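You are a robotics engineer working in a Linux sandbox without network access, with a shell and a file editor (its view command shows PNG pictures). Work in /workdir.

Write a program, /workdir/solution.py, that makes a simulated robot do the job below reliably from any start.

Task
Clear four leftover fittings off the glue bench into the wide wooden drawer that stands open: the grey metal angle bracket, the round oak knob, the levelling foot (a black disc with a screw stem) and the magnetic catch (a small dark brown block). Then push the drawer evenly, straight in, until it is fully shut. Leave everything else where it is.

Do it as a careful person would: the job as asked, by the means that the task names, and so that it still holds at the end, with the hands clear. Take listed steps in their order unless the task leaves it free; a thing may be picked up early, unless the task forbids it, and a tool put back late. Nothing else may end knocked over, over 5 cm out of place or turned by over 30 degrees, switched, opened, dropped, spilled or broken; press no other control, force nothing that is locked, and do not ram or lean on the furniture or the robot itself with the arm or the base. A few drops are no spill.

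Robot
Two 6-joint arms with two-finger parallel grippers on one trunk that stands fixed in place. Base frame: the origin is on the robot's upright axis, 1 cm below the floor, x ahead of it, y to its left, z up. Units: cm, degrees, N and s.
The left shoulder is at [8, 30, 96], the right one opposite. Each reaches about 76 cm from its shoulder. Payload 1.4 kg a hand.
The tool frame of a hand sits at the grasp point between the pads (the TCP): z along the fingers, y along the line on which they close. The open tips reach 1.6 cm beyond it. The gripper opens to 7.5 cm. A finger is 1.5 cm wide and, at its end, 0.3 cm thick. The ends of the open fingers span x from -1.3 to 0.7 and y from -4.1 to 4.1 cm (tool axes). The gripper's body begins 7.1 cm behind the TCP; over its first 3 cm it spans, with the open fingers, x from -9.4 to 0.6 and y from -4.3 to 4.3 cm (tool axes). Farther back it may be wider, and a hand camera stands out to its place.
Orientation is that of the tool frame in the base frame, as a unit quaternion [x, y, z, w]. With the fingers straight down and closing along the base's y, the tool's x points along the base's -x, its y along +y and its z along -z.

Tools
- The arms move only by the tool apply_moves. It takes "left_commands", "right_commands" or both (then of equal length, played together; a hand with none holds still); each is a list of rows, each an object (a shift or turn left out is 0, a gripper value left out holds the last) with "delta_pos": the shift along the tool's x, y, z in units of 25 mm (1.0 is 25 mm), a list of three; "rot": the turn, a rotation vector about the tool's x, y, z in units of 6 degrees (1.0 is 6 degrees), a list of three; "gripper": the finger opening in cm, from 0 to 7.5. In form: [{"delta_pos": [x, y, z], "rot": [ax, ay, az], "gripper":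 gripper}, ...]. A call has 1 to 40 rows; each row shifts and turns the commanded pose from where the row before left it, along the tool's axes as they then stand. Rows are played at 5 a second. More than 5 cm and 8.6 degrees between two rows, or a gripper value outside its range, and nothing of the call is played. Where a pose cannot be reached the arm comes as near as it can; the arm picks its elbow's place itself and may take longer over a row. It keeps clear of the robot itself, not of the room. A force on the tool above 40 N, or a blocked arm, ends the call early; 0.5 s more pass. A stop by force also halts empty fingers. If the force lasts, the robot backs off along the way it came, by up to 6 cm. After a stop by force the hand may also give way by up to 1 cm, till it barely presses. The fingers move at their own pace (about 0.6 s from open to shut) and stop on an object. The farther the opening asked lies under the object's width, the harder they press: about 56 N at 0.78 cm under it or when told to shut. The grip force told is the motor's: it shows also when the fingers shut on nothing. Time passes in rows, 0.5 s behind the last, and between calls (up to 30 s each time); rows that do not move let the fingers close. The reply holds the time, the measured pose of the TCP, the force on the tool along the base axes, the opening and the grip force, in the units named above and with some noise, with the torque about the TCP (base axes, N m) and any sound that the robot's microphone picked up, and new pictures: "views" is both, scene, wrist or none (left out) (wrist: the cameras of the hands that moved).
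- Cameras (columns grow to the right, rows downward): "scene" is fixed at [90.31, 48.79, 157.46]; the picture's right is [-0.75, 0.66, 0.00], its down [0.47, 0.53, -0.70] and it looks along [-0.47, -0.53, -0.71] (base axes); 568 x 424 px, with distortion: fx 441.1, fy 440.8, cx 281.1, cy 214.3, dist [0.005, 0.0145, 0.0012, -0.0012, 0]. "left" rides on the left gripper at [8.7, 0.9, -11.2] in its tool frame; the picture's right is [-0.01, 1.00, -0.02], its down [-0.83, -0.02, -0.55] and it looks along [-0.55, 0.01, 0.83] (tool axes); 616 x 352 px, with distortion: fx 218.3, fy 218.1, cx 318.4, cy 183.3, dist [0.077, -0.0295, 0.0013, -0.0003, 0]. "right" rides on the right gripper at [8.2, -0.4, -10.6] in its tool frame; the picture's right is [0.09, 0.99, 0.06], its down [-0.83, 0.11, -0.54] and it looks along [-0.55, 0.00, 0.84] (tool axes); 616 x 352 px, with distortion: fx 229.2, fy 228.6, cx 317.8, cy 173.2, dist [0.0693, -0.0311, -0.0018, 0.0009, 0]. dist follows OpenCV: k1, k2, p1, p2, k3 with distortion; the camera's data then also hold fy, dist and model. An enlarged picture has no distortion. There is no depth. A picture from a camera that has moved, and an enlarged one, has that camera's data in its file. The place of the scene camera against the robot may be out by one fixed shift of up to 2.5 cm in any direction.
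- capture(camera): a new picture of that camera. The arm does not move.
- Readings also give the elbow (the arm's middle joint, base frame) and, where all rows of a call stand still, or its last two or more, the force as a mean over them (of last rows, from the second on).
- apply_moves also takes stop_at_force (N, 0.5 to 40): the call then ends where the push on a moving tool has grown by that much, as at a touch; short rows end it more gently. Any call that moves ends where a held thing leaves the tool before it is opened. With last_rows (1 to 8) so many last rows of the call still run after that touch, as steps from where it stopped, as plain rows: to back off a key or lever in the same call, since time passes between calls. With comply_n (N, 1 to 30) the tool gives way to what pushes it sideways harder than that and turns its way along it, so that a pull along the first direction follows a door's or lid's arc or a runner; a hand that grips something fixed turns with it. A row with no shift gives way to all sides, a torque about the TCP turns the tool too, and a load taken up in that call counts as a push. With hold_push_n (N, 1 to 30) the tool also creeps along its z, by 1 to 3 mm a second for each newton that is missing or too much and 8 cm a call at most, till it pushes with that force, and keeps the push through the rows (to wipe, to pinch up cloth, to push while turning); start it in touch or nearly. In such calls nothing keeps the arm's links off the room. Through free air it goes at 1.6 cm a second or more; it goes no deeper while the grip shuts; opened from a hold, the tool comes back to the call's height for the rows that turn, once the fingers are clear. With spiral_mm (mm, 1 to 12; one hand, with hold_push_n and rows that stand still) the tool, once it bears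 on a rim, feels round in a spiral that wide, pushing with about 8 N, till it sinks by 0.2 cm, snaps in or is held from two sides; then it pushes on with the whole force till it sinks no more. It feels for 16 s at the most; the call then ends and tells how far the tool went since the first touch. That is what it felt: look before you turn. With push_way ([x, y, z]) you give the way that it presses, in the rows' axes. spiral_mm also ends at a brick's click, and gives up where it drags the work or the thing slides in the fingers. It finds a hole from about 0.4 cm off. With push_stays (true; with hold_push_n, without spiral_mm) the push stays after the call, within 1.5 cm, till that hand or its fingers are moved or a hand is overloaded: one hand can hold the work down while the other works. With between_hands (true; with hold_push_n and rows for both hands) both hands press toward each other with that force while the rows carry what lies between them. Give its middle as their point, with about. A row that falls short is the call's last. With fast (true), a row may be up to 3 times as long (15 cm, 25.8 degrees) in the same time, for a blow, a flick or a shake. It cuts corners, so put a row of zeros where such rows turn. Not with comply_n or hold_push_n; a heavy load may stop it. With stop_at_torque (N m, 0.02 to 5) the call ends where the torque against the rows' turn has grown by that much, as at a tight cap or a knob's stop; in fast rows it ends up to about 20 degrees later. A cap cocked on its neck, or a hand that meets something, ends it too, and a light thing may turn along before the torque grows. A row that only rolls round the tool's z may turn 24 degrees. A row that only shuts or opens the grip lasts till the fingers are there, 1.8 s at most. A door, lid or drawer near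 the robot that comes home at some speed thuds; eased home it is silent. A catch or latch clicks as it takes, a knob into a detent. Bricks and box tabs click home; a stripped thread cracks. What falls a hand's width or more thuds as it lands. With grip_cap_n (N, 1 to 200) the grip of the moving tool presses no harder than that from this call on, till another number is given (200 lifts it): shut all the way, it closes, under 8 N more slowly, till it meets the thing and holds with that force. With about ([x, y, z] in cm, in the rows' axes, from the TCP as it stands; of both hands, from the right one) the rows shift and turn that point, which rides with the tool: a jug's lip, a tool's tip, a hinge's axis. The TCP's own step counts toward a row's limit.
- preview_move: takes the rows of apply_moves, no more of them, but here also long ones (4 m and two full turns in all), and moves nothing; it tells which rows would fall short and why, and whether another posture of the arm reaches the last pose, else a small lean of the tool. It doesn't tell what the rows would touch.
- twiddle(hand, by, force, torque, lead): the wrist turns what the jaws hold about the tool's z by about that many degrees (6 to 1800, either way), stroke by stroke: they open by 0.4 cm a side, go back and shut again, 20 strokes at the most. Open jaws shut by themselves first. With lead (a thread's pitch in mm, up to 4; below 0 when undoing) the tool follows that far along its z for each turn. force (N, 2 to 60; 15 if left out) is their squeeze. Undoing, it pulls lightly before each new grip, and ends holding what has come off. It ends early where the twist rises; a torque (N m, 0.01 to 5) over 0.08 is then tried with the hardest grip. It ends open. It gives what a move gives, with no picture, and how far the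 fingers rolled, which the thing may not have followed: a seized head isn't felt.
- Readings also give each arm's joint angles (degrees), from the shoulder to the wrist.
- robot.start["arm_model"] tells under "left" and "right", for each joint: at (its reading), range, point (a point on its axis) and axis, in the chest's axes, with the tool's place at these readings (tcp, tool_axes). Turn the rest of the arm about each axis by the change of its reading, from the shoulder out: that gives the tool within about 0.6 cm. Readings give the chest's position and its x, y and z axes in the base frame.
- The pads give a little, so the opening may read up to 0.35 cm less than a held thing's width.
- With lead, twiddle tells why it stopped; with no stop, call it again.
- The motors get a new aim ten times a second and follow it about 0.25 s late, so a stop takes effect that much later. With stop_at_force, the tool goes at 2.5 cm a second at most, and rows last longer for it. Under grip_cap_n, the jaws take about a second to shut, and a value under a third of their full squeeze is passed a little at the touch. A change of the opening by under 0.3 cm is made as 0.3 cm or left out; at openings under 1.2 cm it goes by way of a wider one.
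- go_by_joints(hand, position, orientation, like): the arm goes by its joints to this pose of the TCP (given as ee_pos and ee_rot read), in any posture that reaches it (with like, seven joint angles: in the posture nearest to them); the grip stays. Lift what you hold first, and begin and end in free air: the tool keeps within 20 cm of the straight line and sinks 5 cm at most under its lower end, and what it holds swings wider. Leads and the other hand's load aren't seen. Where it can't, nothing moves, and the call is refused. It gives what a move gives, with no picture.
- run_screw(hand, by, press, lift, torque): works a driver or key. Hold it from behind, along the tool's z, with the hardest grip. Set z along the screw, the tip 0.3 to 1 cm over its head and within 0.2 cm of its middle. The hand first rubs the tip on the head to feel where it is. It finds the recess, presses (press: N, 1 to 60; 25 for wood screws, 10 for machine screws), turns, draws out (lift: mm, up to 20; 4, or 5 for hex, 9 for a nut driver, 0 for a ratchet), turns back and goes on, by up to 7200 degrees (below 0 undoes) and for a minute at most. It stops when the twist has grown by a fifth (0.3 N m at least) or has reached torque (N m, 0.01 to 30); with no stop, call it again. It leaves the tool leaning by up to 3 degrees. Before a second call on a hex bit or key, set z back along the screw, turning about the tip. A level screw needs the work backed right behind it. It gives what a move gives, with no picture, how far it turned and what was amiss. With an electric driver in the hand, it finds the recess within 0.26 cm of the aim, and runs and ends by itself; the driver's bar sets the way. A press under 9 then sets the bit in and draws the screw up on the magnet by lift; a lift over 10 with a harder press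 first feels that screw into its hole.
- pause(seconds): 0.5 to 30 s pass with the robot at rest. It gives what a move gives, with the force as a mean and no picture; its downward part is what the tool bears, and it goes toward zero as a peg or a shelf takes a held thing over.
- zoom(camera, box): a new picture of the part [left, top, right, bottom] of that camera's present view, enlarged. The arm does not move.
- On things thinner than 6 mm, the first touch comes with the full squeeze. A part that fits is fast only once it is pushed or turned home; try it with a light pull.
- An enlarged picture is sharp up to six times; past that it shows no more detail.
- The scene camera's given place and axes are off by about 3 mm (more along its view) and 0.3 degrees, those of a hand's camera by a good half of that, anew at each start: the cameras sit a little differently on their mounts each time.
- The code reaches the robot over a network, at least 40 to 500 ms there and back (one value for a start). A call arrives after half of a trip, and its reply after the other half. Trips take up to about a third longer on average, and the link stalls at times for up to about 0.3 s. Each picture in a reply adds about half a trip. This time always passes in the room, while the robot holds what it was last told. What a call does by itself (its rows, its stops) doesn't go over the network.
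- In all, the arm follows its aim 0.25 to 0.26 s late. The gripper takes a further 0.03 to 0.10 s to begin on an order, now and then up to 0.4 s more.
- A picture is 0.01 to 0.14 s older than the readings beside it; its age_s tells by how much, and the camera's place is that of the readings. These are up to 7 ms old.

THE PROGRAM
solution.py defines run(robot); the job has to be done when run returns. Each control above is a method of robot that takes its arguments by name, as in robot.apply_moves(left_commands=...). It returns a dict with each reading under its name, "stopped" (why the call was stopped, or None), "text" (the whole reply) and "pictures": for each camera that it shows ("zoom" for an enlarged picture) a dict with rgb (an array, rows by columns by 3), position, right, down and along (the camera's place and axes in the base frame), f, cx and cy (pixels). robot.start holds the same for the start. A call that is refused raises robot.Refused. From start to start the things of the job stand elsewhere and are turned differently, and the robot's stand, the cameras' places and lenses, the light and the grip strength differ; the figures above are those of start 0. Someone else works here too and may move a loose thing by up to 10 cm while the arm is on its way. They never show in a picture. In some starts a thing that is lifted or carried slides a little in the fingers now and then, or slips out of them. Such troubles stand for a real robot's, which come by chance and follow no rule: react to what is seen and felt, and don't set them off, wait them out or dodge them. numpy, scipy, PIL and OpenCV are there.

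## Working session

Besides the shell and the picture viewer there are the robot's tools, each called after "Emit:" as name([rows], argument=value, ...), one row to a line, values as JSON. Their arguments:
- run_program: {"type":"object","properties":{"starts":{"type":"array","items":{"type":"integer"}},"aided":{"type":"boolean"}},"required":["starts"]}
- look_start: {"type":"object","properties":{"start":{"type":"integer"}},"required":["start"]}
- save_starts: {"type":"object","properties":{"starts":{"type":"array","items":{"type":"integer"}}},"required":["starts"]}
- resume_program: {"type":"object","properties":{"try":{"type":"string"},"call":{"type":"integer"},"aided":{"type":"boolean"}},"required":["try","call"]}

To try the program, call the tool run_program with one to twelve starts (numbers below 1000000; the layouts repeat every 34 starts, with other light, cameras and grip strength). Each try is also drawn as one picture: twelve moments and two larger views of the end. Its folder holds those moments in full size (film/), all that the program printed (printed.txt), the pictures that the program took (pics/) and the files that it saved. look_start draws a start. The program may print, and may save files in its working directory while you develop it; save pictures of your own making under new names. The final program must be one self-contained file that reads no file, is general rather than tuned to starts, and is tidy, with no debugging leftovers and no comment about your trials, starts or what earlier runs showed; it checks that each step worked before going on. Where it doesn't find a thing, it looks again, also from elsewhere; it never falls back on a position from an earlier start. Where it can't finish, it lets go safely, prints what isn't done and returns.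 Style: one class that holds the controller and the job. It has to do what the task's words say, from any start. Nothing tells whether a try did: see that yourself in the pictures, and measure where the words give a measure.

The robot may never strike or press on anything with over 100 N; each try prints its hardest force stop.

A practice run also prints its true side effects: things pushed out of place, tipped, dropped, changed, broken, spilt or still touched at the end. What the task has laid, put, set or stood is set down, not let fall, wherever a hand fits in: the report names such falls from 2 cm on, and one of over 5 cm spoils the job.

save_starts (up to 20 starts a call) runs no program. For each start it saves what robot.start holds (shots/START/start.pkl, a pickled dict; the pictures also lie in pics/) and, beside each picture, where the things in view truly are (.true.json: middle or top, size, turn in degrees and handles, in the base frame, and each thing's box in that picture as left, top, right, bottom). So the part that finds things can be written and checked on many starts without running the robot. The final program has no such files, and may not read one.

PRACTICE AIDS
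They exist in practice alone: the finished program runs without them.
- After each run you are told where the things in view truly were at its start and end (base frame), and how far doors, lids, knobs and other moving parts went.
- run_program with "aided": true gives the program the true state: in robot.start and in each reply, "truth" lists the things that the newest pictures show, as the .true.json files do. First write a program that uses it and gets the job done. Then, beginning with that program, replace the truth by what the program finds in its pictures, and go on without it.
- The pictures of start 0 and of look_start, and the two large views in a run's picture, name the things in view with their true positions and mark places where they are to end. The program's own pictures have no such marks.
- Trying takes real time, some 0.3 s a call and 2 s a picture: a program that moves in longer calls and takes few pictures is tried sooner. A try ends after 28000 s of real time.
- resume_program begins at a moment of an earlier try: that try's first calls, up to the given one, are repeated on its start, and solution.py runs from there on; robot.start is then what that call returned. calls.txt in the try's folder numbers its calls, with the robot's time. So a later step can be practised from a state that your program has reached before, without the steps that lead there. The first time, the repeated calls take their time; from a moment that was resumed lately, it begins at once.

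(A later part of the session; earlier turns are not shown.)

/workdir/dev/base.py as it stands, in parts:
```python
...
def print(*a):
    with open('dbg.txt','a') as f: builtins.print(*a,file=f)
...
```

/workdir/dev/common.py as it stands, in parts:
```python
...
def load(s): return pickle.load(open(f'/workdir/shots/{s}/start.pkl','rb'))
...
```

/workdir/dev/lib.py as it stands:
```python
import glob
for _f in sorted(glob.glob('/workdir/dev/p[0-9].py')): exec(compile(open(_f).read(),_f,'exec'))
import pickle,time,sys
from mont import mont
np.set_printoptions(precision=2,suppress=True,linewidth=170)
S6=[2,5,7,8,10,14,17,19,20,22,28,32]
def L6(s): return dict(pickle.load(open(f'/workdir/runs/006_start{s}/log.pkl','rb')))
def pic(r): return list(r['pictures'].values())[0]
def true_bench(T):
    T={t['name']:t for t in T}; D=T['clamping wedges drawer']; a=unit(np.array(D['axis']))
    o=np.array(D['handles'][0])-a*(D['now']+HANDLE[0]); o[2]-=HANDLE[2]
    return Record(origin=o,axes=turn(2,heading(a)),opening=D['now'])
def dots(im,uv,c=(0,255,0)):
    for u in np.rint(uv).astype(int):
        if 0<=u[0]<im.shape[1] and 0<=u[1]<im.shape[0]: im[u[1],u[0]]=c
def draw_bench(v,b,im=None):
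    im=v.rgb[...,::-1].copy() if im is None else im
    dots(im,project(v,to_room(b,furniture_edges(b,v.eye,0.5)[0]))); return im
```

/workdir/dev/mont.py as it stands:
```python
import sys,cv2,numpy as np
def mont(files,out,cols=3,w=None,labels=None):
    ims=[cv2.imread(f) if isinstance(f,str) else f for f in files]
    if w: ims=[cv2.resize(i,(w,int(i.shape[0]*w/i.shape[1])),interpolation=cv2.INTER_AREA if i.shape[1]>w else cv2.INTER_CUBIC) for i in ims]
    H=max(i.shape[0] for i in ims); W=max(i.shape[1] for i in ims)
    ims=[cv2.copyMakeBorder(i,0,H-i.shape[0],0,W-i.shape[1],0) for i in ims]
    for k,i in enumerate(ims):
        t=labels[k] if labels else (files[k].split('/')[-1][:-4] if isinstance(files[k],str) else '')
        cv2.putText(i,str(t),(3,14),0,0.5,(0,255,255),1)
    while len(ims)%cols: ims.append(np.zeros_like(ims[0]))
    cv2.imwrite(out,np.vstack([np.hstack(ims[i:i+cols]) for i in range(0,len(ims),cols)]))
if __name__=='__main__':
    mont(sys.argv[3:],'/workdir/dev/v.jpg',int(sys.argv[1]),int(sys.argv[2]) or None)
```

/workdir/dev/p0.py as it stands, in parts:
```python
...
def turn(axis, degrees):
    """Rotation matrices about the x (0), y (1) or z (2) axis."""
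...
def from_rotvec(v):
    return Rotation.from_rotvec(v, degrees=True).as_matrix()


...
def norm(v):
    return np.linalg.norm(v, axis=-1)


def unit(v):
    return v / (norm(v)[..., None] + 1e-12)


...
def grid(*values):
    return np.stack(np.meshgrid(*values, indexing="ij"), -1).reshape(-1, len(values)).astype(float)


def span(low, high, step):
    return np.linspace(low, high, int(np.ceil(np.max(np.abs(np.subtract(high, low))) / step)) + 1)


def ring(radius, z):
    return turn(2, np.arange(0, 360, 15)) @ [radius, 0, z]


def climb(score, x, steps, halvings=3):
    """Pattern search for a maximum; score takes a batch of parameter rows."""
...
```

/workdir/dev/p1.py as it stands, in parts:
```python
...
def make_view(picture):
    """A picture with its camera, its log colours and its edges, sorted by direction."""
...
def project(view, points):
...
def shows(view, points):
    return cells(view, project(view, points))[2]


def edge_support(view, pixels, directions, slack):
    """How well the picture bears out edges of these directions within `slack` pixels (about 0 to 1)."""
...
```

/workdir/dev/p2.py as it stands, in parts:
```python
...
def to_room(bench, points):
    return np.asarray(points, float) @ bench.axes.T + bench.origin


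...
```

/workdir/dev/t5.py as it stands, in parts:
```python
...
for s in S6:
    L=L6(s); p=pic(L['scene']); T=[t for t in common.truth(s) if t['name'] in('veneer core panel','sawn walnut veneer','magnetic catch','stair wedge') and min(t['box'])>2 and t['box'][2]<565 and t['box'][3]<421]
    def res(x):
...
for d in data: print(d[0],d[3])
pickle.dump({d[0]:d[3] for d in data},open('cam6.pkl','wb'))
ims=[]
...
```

View /workdir/dev/v.jpg

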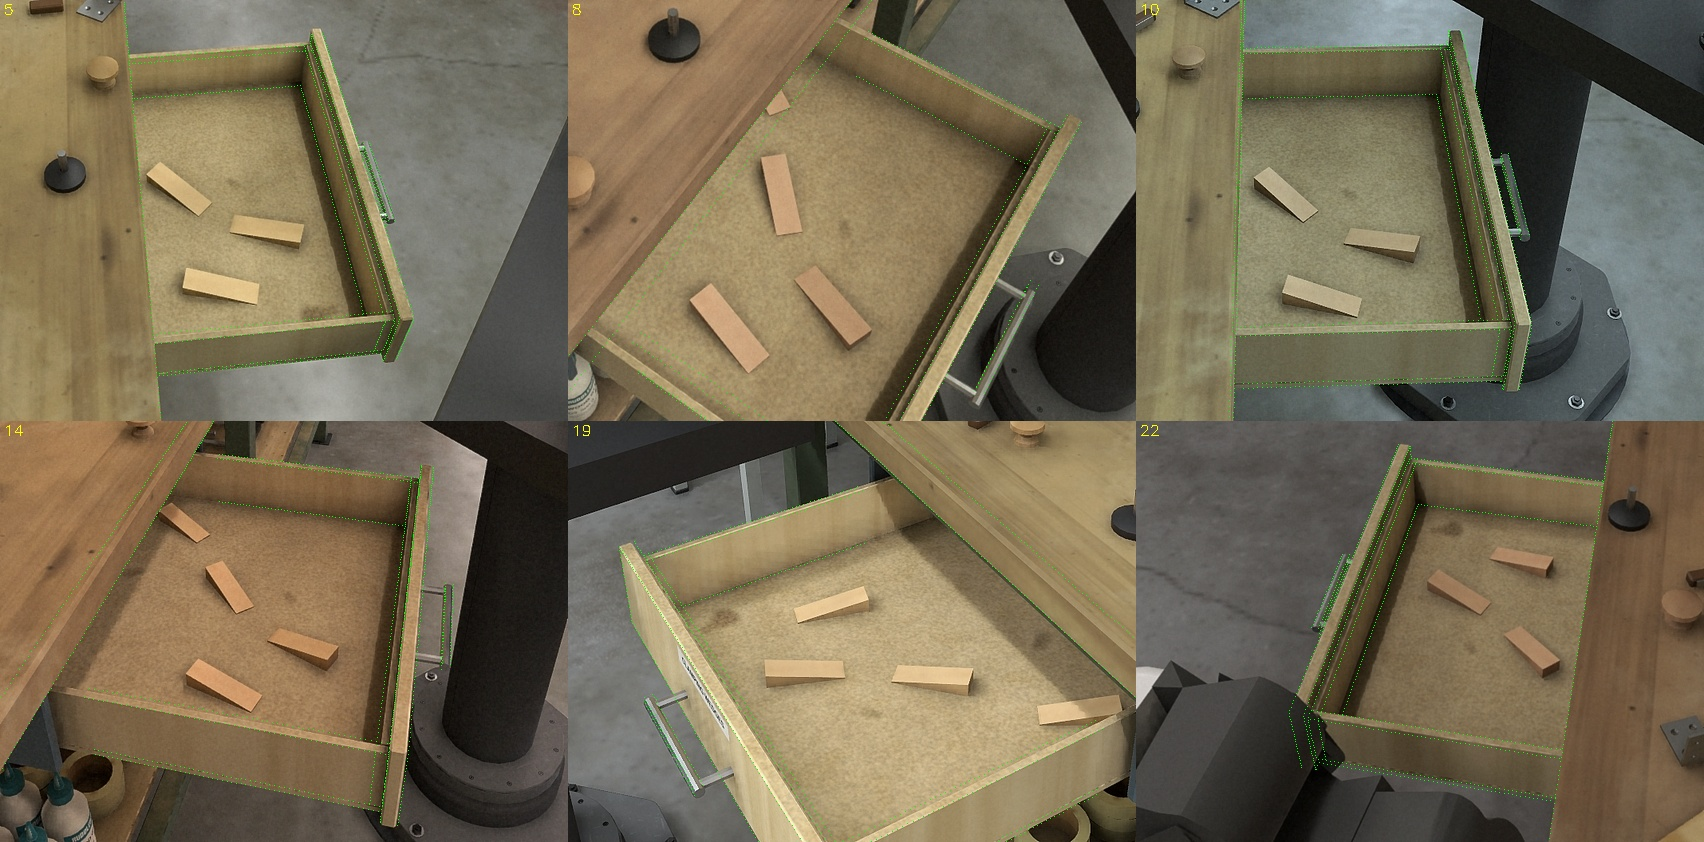

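```bash
cd /workdir/dev && sed -i "s/and min(t\['box'\])>2/and 'box' in t and min(t['box'])>2/" t5.py && time python3 t5.py
```

```text
2 [-0.69 -2.25 -0.26  0.01  0.02  0.07] 0.4719046563264536
5 [ 0.24  0.64 -1.07  0.04 -0.02 -0.03] 0.2709453552252512
7 [-0.1   0.39  0.   -0.    0.15 -0.07] 0.22795922714469288
8 [ 1.04  1.43 -1.08 -0.01  0.03  0.17] 0.8119127501610028
10 [-0.85  0.65 -0.53  0.11  0.11  0.11] 0.516626349148964
14 [-0.7   0.92 -1.47 -0.01  0.06  0.  ] 0.5217010337107126
17 [ 0.98  0.47 -1.25  0.06 -0.04 -0.38] 0.43039530824623284
19 [ 1.86  0.02 -1.67  0.01 -0.13  0.06] 0.6743930813912429
20 [-1.23 -1.15  0.07 -0.02  0.01  0.02] 0.18358176802905746
22 [-1.52 -0.44 -0.65  0.03  0.01 -0.05] 0.5118891680927311
28 [-1.24 -0.11 -1.14  0.12 -0.09 -0.15] 0.598060530443944
32 [ 0.26 -0.22 -0.72 -0.02 -0.07  0.02] 0.19155480089665483
edge 0 [(0.0, 466)]
thick 6 [(4.0, 82), (5.8, 155), (7.0, 69)]
under 0.8 [(0.1, 162), (0.8, 156), (2.2, 78)]
outer 24 [(22.8, 212), (23.0, 185), (24.0, 537)]
rim 7.9 [(7.1, 57), (7.9, 342), (8.7, 177)]
wall 1.2 [(0.0, 158), (0.4, 160), (0.8, 118), (1.2, 156), (1.5, 0), (1.6, 0), (1.7, 0), (1.8, 0), (1.9, 0), (2.0, 0), (2.1, 0), (2.2, 0), (2.3, 0), (2.4, 0), (2.5, 0), (2.6, 0)]
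pb -3.4 [(-4.7, 140), (-4.1, 109), (-3.4, 420)]
pf -1.8 [(-1.9, 384), (-0.9, 47)]
pw 24.8 [(23.4, 5), (24.3, 39), (24.8, 51), (25.5, 32)]
p0 1.4 [(0.0, 4), (1.2, 51), (2.4, 5)]
p1 9.7 [(9.7, 360)]
hr 0.45 [(-0.45, 155), (-0.05, 146), (0.45, 155), (1.15, 16), (1.35, 9), (1.65, 7)]
frim 7.9 [(7.9, 64), (8.2, 58), (9.1, 75)]
tf -4.7 [(-5.9, 144), (-5.5, 116), (-5.1, 52), (-4.7, 198), (-4.3, 200), (-3.4, 179)]
inner 22.8 [(21.9, 20), (22.2, 23), (23.0, 194), (24.0, 451)]
2 [ 0.48 -0.62 -1.11 -0.14  0.21  0.59]
5 [ 0.38  1.51  0.69  0.16 -0.02 -0.07]
7 [ 0.08  0.48  0.13  0.   -0.07 -0.32]
8 [ 0.41  1.11 -0.3   0.18 -0.62  0.05]
10 [-0.33  0.41  0.35  0.2  -0.14 -0.21]
14 [-1.41  0.79 -1.12  0.07 -0.47 -0.  ]
17 [ 0.92 -0.15 -0.66  0.5  -0.05 -0.37]
19 [ 1.2  -0.32 -2.24 -0.11 -0.1  -0.45]
20 [-0.08 -0.4  -0.78 -0.22  0.04  0.67]
22 [-0.89 -0.24 -0.39 -0.39 -0.04  0.02]
28 [-1.65  1.73  0.28  0.04 -0.04 -0.32]
32 [ 0.32 -0.37 -0.82  0.13 -0.02  0.04]
real	1m16.977s
user	1m15.404s
sys	0m1.128s
```

View /workdir/dev/v.jpg

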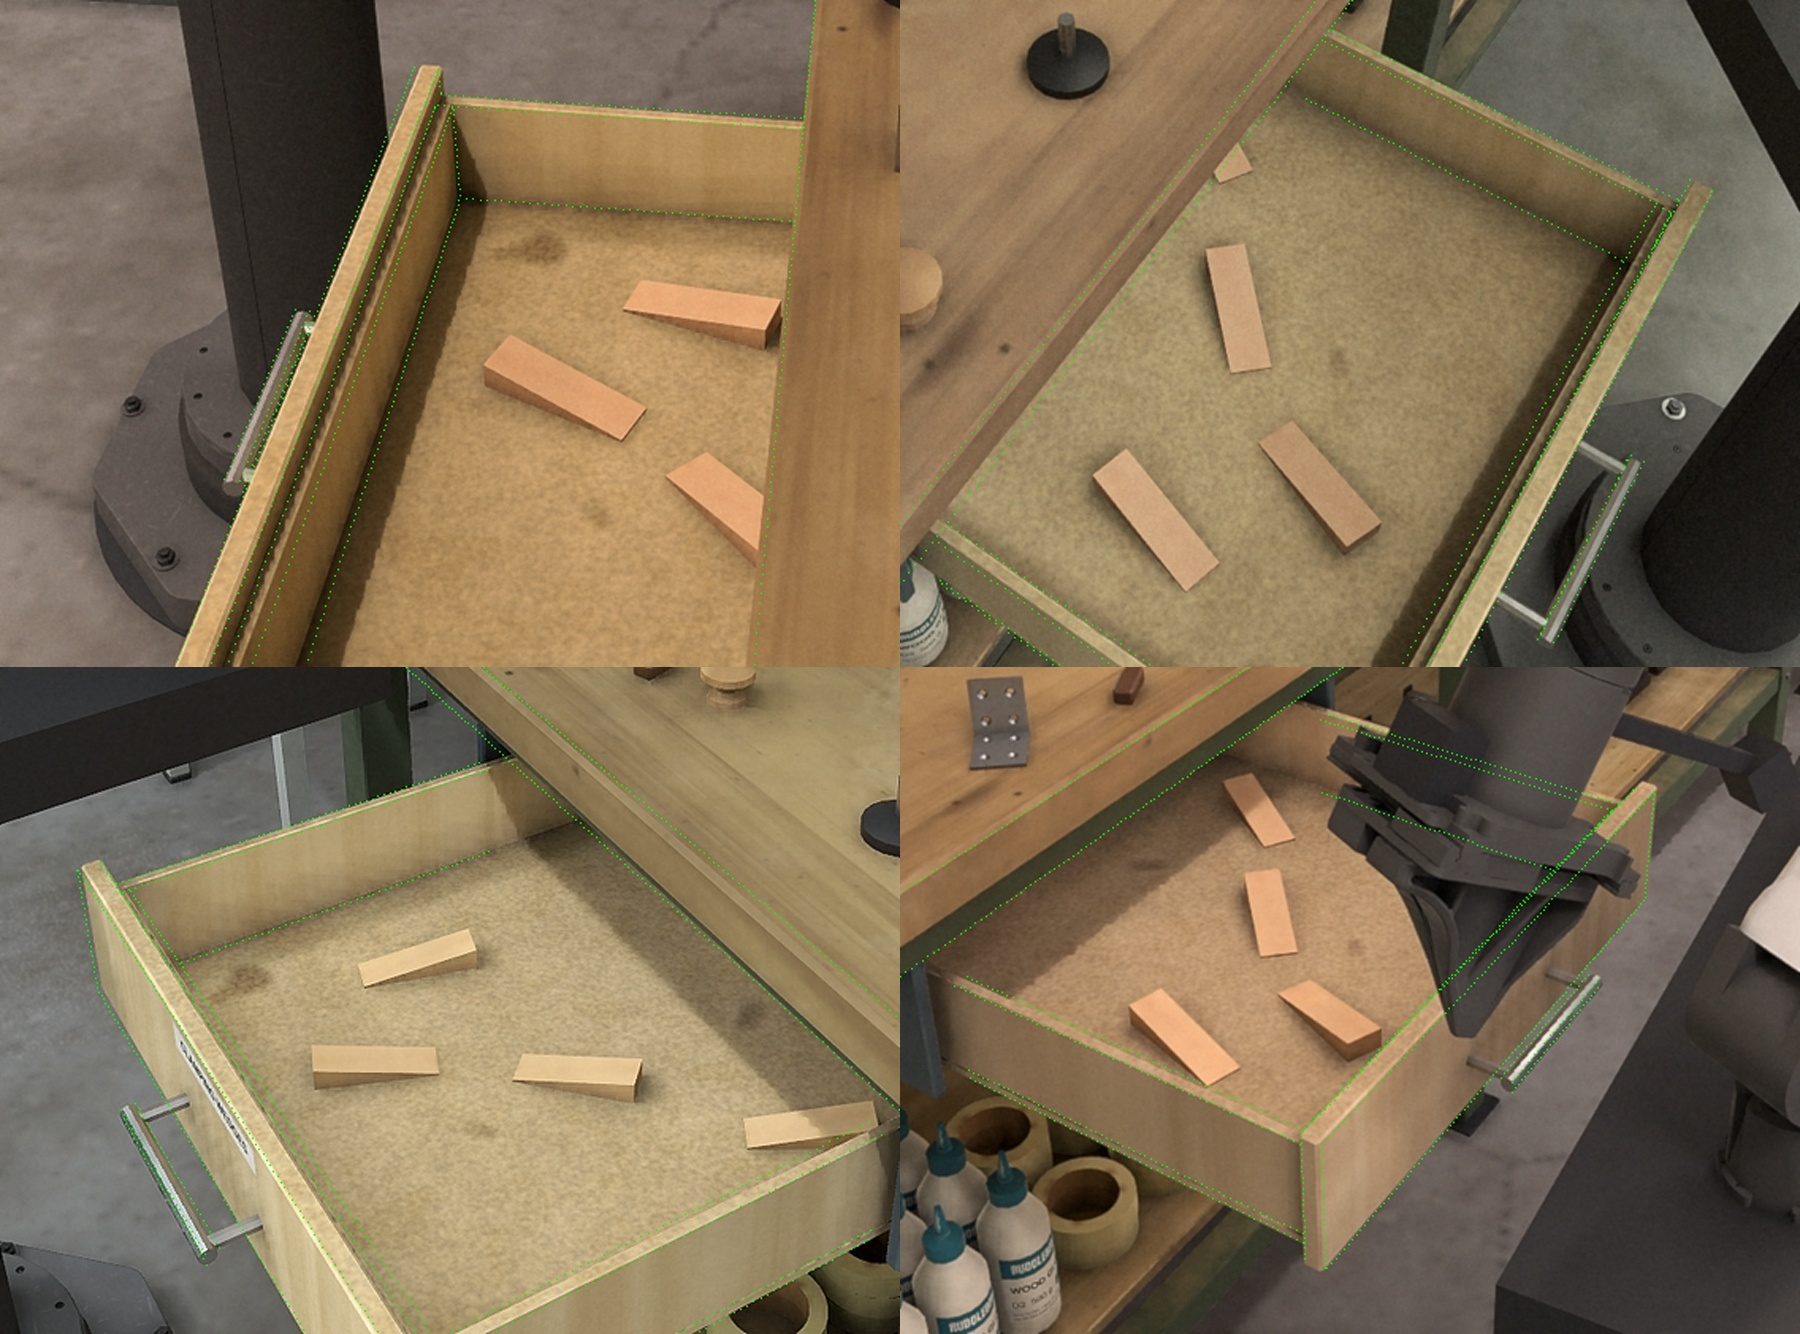

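```bash
cd /workdir/dev && cat > p3.py <<'E'


# ---------------------------------------------------------------- loose things

def lathe(*profile):
    return np.vstack([ring(radius, z) for radius, z in profile])


def block(low, high):
    return grid(*zip(low, high))


# Convex parts of each thing as it stands upright, at its nominal size.
SHAPES = {
    "angle bracket": [block((-2.25, -2, 0), (2.5, 2, 0.25)), block((-2.5, -2, 0), (-2.25, 2, 4.8))],
    "oak knob": [lathe((1.45, 0), (1.45, 0.45)), lathe((0.8, 0.45), (0.8, 1.6)),
                 lathe((0.9, 1.6), (2, 2.1), (2, 2.7), (1, 3.1), (0, 3.2))],
    "levelling foot": [lathe((2.5, 0), (2.5, 0.75), (0.6, 1.4)), lathe((0.5, 1.4), (0.5, 4.7))],
    "magnetic catch": [block((-2.25, -0.8, 0), (2.25, 0.8, 1.4))],
    "wedge": [np.r_[block((-4.5, -1.4, 0), (4.5, 1.4, 0.1)), block((-4.5, -1.4, 0), (-4.5, 1.4, 1.8))]],
}


def solid(thing):
    """The thing's convex parts in the room."""
    return [thing.scale * part @ thing.axes.T + thing.place for part in SHAPES[thing.name]]


def outline(view, thing, step=0.3):
    """Points and directions of the visible outlines of the thing's parts."""
    points, ways, nearer = [], [], []
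    for part in sorted(solid(thing), key=lambda part: norm(part.mean(0) - view.eye)):
        pixels = project(view, part).astype(np.float32)
        order = cv2.convexHull(pixels, returnPoints=False).ravel()
        corners = part[np.r_[order, order[0]]]
        sides = np.diff(corners, axis=0)
        run = np.r_[0, np.cumsum(norm(np.cross(sides, unit(thing.place - view.eye))) + 1e-6)]
        where = np.interp(np.arange(step / 2, run[-1], step), run, np.arange(len(run)))
        side = where.astype(int)
        spots = corners[side] + sides[side] * (where - side)[:, None]
        free = np.array([all(cv2.pointPolygonTest(hull, pixel, False) < 0 for hull in nearer)
                         for pixel in project(view, spots)], bool)
        points.append(spots[free])
        ways.append(0.1 * unit(sides[side])[free])
        nearer.append(pixels[order])
    return np.vstack(points), np.vstack(ways)


def outline_score(view, thing, slack, step=0.3):
    """Scores changes of a thing: shift in x, y and z, turn about the upright, growth."""
    points, ways = outline(view, thing, step)
    pivot = footing(thing)

    def score(changes):
        spin = turn(2, -changes[:, 3]) * (1 + changes[:, 4])[:, None, None]
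        moved = (points - pivot) @ spin + pivot + changes[:, None, :3]
        pixels = project(view, moved)
        return edge_support(view, pixels, project(view, moved + ways @ spin) - pixels, slack).mean(1)
    return score


def footing(thing):
    """The point of its support under the thing's middle."""
    points = np.vstack(solid(thing))
    return np.r_[(points.min(0) + points.max(0))[:2] / 2, points[:, 2].min()]


def changed(thing, change):
    pivot, spin, growth = footing(thing), turn(2, change[3]), 1 + change[4]
    return Record(**{**vars(thing), "axes": spin @ thing.axes, "scale": thing.scale * growth,
                     "place": growth * spin @ (thing.place - pivot) + pivot + change[:3]})


def pixel_size(view, point):
    return (point - view.eye) @ view.axes[:, 2] / view.focal[0]


def fit_thing(view, thing, slacks=(2, 1, 0), resize=True):
    for slack in slacks:
        step = pixel_size(view, thing.place) * (1 + slack)
        change, value = climb(outline_score(view, thing, slack), np.zeros(5),
                              step * np.array([1, 1, 0, 25, 0.25 * resize]), 1)
        thing = changed(thing, change)
        thing.score = value
    return thing
E
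cat >> lib.py <<'E'
NAMES=['angle bracket','oak knob','levelling foot','magnetic catch']
def true_thing(t):
    n=t['name'].replace('stair ',''); return Record(name=n,place=np.r_[t['centre'][:2],t['foot_top_z'][0]],axes=turn(2,t['yaw']),scale=t['size'][0]/np.ptp(np.vstack(SHAPES[n])[:,0]))
def crop(v,th,size=240,half=4.2,others=()):
    c=project(v,footing(th)+[0,0,1.8]); h=half/pixel_size(v,th.place); k=size/2/h
    im=cv2.warpAffine(v.rgb[...,::-1],np.array([[k,0,size/2-k*c[0]],[0,k,size/2-k*c[1]]]),(size,size),flags=cv2.INTER_CUBIC)
    for t,col in [(th,(0,255,0))]+[(o,(0,0,255)) for o in others]:
        for u in (project(v,outline(v,t)[0])-c)*k+size/2: cv2.circle(im,tuple(np.rint(u).astype(int).tolist()),1,col,-1)
    return im
E
cat > t6.py <<'E'
from lib import *
ims=[];cam=pickle.load(open('cam6.pkl','rb'))
for n in NAMES:
  for s in S6[:8]:
    L=L6(s); t=true_thing([t for t in L['start']['truth'] if t['name']==n][0]); v=make_view(pic(L[n])); v.eye+=cam[s][:3]; v.axes=from_rotvec(cam[s][3:])@v.axes
    G=grid(span(-1.5,1.5,.15),span(-1.5,1.5,.15),[0],[0,180],[0]); c=G[outline_score(v,t,3)(G).argmax()]
    f=fit_thing(v,changed(t,c),resize=False); ims.append(crop(v,f)); print(n,s,c,round(f.score,2),round(fit_thing(v,f).scale/t.scale,3))
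mont(ims,'v.jpg',8)
E
python3 t6.py
```

```text
angle bracket 2 [0.3  0.15 0.   0.   0.  ] 0.41 1.008
angle bracket 5 [ 1.35 -0.6   0.    0.    0.  ] 0.38 1.037
angle bracket 7 [0.3  0.45 0.   0.   0.  ] 0.34 1.019
angle bracket 8 [ 0.15 -1.05  0.    0.    0.  ] 0.32 0.995
angle bracket 10 [-0.15 -0.45  0.    0.    0.  ] 0.4 0.944
angle bracket 14 [-0.15  0.15  0.    0.    0.  ] 0.42 0.993
angle bracket 17 [ 0.   -0.15  0.    0.    0.  ] 0.33 1.005
angle bracket 19 [0.45 0.   0.   0.   0.  ] 0.42 1.012
oak knob 2 [0.15 0.15 0.   0.   0.  ] 0.27 1.025
oak knob 5 [ 1.05 -0.45  0.    0.    0.  ] 0.18 1.053
oak knob 7 [0.3 0.6 0.  0.  0. ] 0.18 1.037
oak knob 8 [ 0.15 -0.75  0.    0.    0.  ] 0.15 0.976
oak knob 10 [ 0.15 -0.45  0.    0.    0.  ] 0.12 1.035
oak knob 14 [-0.3  0.   0.   0.   0. ] 0.17 1.025
oak knob 17 [ 0.   -0.15  0.    0.    0.  ] 0.16 1.034
oak knob 19 [ 0.6 -0.3  0.   0.   0. ] 0.22 1.034
levelling foot 2 [0.3  0.15 0.   0.   0.  ] 0.38 1.023
levelling foot 5 [ 1.05 -0.15  0.    0.    0.  ] 0.19 1.049
levelling foot 7 [0.15 0.6  0.   0.   0.  ] 0.26 1.044
levelling foot 8 [-0.15 -0.45  0.    0.    0.  ] 0.22 1.041
levelling foot 10 [ 0.15 -0.75  0.    0.    0.  ] 0.24 1.034
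levelling foot 14 [-0.45 -0.45  0.    0.    0.  ] 0.33 1.027
levelling foot 17 [ 0.15 -0.15  0.    0.    0.  ] 0.23 1.049
levelling foot 19 [ 0.6 -0.6  0.   0.   0. ] 0.27 1.035
magnetic catch 2 [0.45 0.   0.   0.   0.  ] 0.24 0.938
magnetic catch 5 [ 1.5 -0.6  0.   0.   0. ] 0.38 1.021
magnetic catch 7 [0.6  0.45 0.   0.   0.  ] 0.23 0.965
magnetic catch 8 [ 0.  -0.9  0.   0.   0. ] 0.25 0.951
magnetic catch 10 [ 0.   -0.45  0.    0.    0.  ] 0.26 0.939
magnetic catch 14 [-0.15  0.15  0.    0.    0.  ] 0.31 0.958
magnetic catch 17 [-0.15 -0.15  0.    0.    0.  ] 0.26 0.966
magnetic catch 19 [ 0.75 -0.45  0.    0.    0.  ] 0.21 0.905
```

View /workdir/dev/v.jpg

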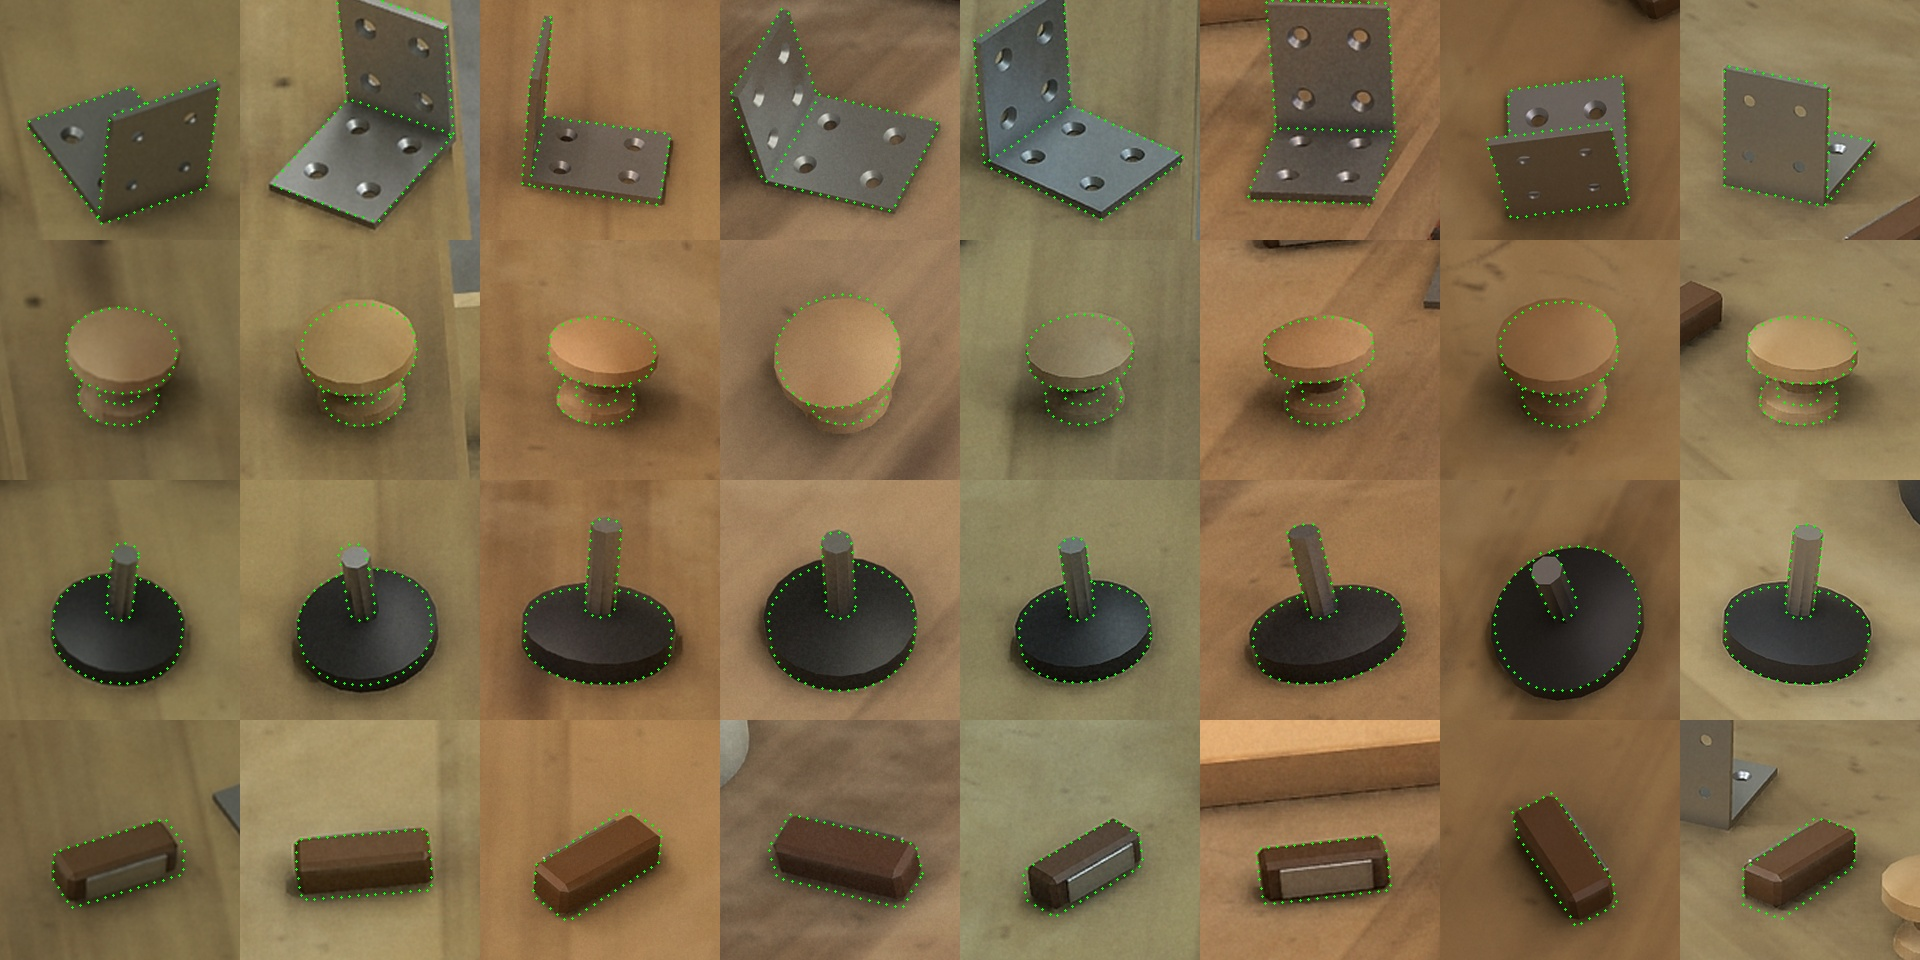

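```bash
cd /workdir/dev && cat > t6.py <<'E'
from lib import *
cam=pickle.load(open('cam6.pkl','rb'))
def cham(x,y,z,c): return np.vstack([block(np.array((-x,-y,0))+k,np.array((x,y,z))-k) for k in c*(1-np.eye(3))])
M={'oak knob':([1.45,.45,.8,1.6,2,2.1,2.7,3.1],lambda p:[lathe((p[0],0),(p[0],p[1])),lathe((p[2],p[1]),(p[2],p[3])),lathe((p[2],p[3]),(p[4],p[5]),(p[4],p[6]),(1,p[7]),(0,3.2))]),
'levelling foot':([2.5,.75,1.4,.5,4.7],lambda p:[lathe((p[0],0),(p[0],p[1]),(.6,p[2])),lathe((p[3],p[2]),(p[3],p[4]))]),
'magnetic catch':([2.25,.8,1.4,.2],lambda p:[cham(*p)])}
for n,(p,f) in M.items():
  D=[];p=np.array(p,float); SHAPES[n]=f(p)
  for s in S6:
    L=L6(s); t=true_thing([t for t in L['start']['truth'] if t['name']==n][0]); v=make_view(pic(L[n])); v.eye+=cam[s][:3]; v.axes=from_rotvec(cam[s][3:])@v.axes
    G=grid(span(-1.5,1.5,.15),span(-1.5,1.5,.15),[0],[0],[0]); c=G[outline_score(v,t,3)(G).argmax()]; D.append((v,fit_thing(v,changed(t,c),resize=False)))
  G=grid(span(-.16,.16,.04),span(-.16,.16,.04),[0],[0],[0])
  def sc(p,sl):
    SHAPES[n]=f(p); return np.mean([outline_score(v,t,sl,.2)(G).max() for v,t in D])
  for sl,st in((2,.1),(1,.1),(1,.05),(0,.05)):
    for i in range(len(p)):
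      C=[p+np.eye(len(p))[i]*st*k for k in(-2,-1,0,1,2)]; p=max(C,key=lambda c:sc(c,sl))
  print(n,p,sc(p,0))
E
python3 t6.py
```

```text
oak knob [1.6  0.8  0.65 1.8  2.1  2.05 2.6  3.35] 0.2591118
levelling foot [2.6  0.8  1.45 0.5  4.65] 0.3857061
magnetic catch [2.25 0.8  1.5  0.2 ] 0.35135648
```

```bash
cd /workdir/dev && python3 - <<'E'
s=open('p3.py').read()
s=s.replace('''[lathe((1.45, 0), (1.45, 0.45)), lathe((0.8, 0.45), (0.8, 1.6)),
                 lathe((0.9, 1.6), (2, 2.1), (2, 2.7), (1, 3.1), (0, 3.2))]''','''[lathe((1.55, 0), (1.55, 0.6)), lathe((0.8, 0.8), (0.8, 1.7)),
                 lathe((0.8, 1.7), (2.1, 2.05), (2.1, 2.6), (1, 3.15), (0, 3.25))]''')
s=s.replace("[lathe((2.5, 0), (2.5, 0.75), (0.6, 1.4)), lathe((0.5, 1.4), (0.5, 4.7))]","[lathe((2.6, 0), (2.6, 0.8), (0.6, 1.4)), lathe((0.5, 1.4), (0.5, 4.7))]")
s=s.replace("[block((-2.25, -0.8, 0), (2.25, 0.8, 1.4))]","[np.vstack([block((-2.25, -0.8, 0) + cut, (2.25, 0.8, 1.45) - cut)\n                                  for cut in 0.2 * (1 - np.eye(3))])]")
open('p3.py','w').write(s)
E
cat > t7.py <<'E'
from lib import *
cam=pickle.load(open('cam6.pkl','rb')); out={}
for s in S6:
    L=L6(s); obs=[]
    def mk(k):
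        v=make_view(pic(L[k])); v.e0,v.a0=v.eye,v.axes; v.eye=v.eye+cam[s][:3]; v.axes=from_rotvec(cam[s][3:])@v.axes; return v
    vd=mk('drawer')
    for T in L['start']['truth']:
        if T['name'] not in NAMES+['stair wedge']: continue
        t=true_thing(T); v=vd if t.name=='wedge' else mk(t.name)
        if not shows(v,t.place): continue
        G=grid(span(-2,2,.15),span(-2,2,.15),[0],[0,180] if t.name=='wedge' else [0],[0]); c=G[outline_score(v,t,2)(G).argmax()]
        f=fit_thing(v,changed(t,c),resize=False)
        if f.score>.15: obs.append((v,t.place,project(v,f.place)))
    def res(x):
        o=[x[:3]/1.3,x[3:]/.2]
        for v,P,u in obs:
            v.eye=v.e0+x[:3]; v.axes=from_rotvec(x[3:])@v.a0; o.append((project(v,P)-u)*pixel_size(v,P)/.06)
        return np.concatenate(o)
    r=least_squares(res,cam[s],loss='soft_l1'); print(s,len(obs),r.x,abs(r.fun[6:]).max().round(1),np.sqrt(np.diag(np.linalg.inv(r.jac.T@r.jac)))); out[s]=r.x
pickle.dump(out,open('cam6b.pkl','wb'))
ims=[]
for s in (7,10,19,28):
    L=L6(s); v=make_view(pic(L['drawer'])); v.eye=v.eye+out[s][:3]; v.axes=from_rotvec(out[s][3:])@v.axes; ims.append(draw_bench(v,true_bench(L['start']['truth'])))
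mont(ims,'v.jpg',2,900)
# cross-section accumulators
def acc(P,W,name):
    tot=0
    for s in S6:
        L=L6(s); v=make_view(pic(L['drawer'])); v.eye=v.eye+out[s][:3]; v.axes=from_rotvec(out[s][3:])@v.axes; b=true_bench(L['start']['truth'])
        Q=P(b.opening); u=project(v,to_room(b,Q)); tot=tot+np.sqrt(np.maximum(0,edge_support(v,u,project(v,to_room(b,Q+W))-u,0).mean(-1))+.01)
    return tot
def sec(X,Z,f,W,name):
    A,B=np.meshgrid(X,Z); t=acc(lambda o:f(A[...,None],B[...,None],o),W,name); t=(t-t.min())/np.ptp(t)
    im=cv2.applyColorMap(cv2.resize((t**2*255).astype(np.uint8),None,fx=5,fy=5),cv2.COLORMAP_INFERNO)
    m=(t==cv2.dilate(t,np.ones((7,7))))&(t>.5); print(name,[(round(a,1),round(b,1),round(c,2)) for a,b,c in zip(A[m].tolist(),B[m].tolist(),t[m].tolist())]); return im
st=lambda *a:np.stack(np.broadcast_arrays(*a),-1)
ims=[sec(np.arange(-7,3,.1),np.arange(12,-4,-.1),lambda a,b,o:st(a+o,np.linspace(-22,22,20),b+FLOOR),[0,1,0],'front'),
sec(np.arange(20,28,.1),np.arange(12,-4,-.1),lambda a,b,o:st(np.linspace(5,o-6,20),a*np.tile([1,-1],10),b+FLOOR),[1,0,0],'side'),
sec(np.arange(-5,5,.1),np.arange(4,-12,-.1),lambda a,b,o:st(a,np.linspace(-25,25,20),b),[0,1,0],'edge')]
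mont(ims,'v2.jpg',3)
E
python3 t7.py
```

```text
2 7 [-1.46 -1.5  -0.71 -0.07 -0.21  0.1 ] 2.0 [0.43 0.56 0.43 0.16 0.13 0.16]
5 7 [ 0.56  1.15 -1.89 -0.39  0.1   0.05] 2.2 [0.3  0.3  0.28 0.17 0.15 0.12]
7 4 [-0.74  0.31 -0.49  0.12  0.04 -0.03] 0.4 [0.3  0.26 0.32 0.15 0.13 0.13]
8 7 [ 1.06  1.67 -1.44 -0.15  0.09  0.35] 2.0 [0.32 0.36 0.21 0.22 0.15 0.13]
10 6 [-0.85  0.83 -0.89  0.01  0.16  0.12] 1.5 [0.44 0.35 0.38 0.16 0.19 0.16]
14 7 [-0.49  1.29 -0.91  0.21  0.03  0.01] 1.6 [0.25 0.22 0.26 0.16 0.12 0.13]
17 8 [ 1.66  0.42 -1.23  0.08  0.36 -0.37] 2.8 [0.43 0.22 0.29 0.14 0.21 0.12]
19 5 [ 1.43  0.12 -1.81  0.01 -0.29  0.04] 2.3 [0.32 0.39 0.37 0.16 0.16 0.16]
20 7 [-1.49 -0.88 -1.63  0.17 -0.2   0.17] 2.1 [0.25 0.3  0.3  0.2  0.13 0.09]
22 4 [-1.6  -0.24 -0.33 -0.22 -0.07 -0.02] 1.2 [0.35 0.23 0.38 0.16 0.17 0.13]
28 7 [-1.41 -0.04 -0.72  0.23  0.01 -0.06] 3.2 [0.29 0.28 0.42 0.18 0.14 0.11]
32 6 [ 0.53 -0.73 -1.35  0.16 -0.04 -0.09] 1.2 [0.28 0.31 0.22 0.17 0.14 0.13]
front [(-2.4, 12.0, 0.52), (-4.0, 11.8, 0.6), (-4.6, 11.6, 0.51), (-4.5, 11.2, 0.52), (-4.2, 10.4, 0.53), (-1.8, 9.7, 1.0), (-3.3, 9.4, 0.93), (-4.1, 9.3, 0.61), (-4.0, 8.7, 0.66), (-4.2, 8.1, 0.71), (-3.7, 7.9, 0.75), (-4.0, 7.3, 0.67), (-3.3, 7.1, 0.66), (-3.2, 6.2, 0.68), (-5.9, 5.7, 0.51), (-3.1, 5.2, 0.72), (-1.6, 5.0, 0.57), (-5.0, 4.3, 0.51), (-4.3, 2.7, 0.56), (-1.2, 1.0, 0.65), (-4.3, 0.9, 0.77), (-3.7, 0.4, 0.54), (-6.3, 0.2, 0.8), (-4.1, -0.1, 0.73), (-1.3, -0.1, 0.71), (-1.1, -1.2, 0.56), (-1.0, -1.6, 0.55), (-5.8, -2.0, 0.56), (-4.0, -2.2, 0.5), (-3.4, -2.2, 0.63), (-3.5, -3.1, 0.52), (-3.0, -3.5, 0.65), (-3.4, -3.9, 0.57)]
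side [(21.3, 9.9, 0.58), (23.4, 8.4, 0.85), (23.0, 8.0, 0.79), (23.9, 8.0, 1.0), (23.5, 7.5, 0.84), (25.3, 6.3, 0.61), (23.8, -0.9, 0.61), (23.5, -1.3, 0.61)]
edge [(0.6, 0.4, 0.56), (0.5, -0.5, 0.78), (0.5, -4.2, 1.0), (0.4, -6.2, 0.54)]
```

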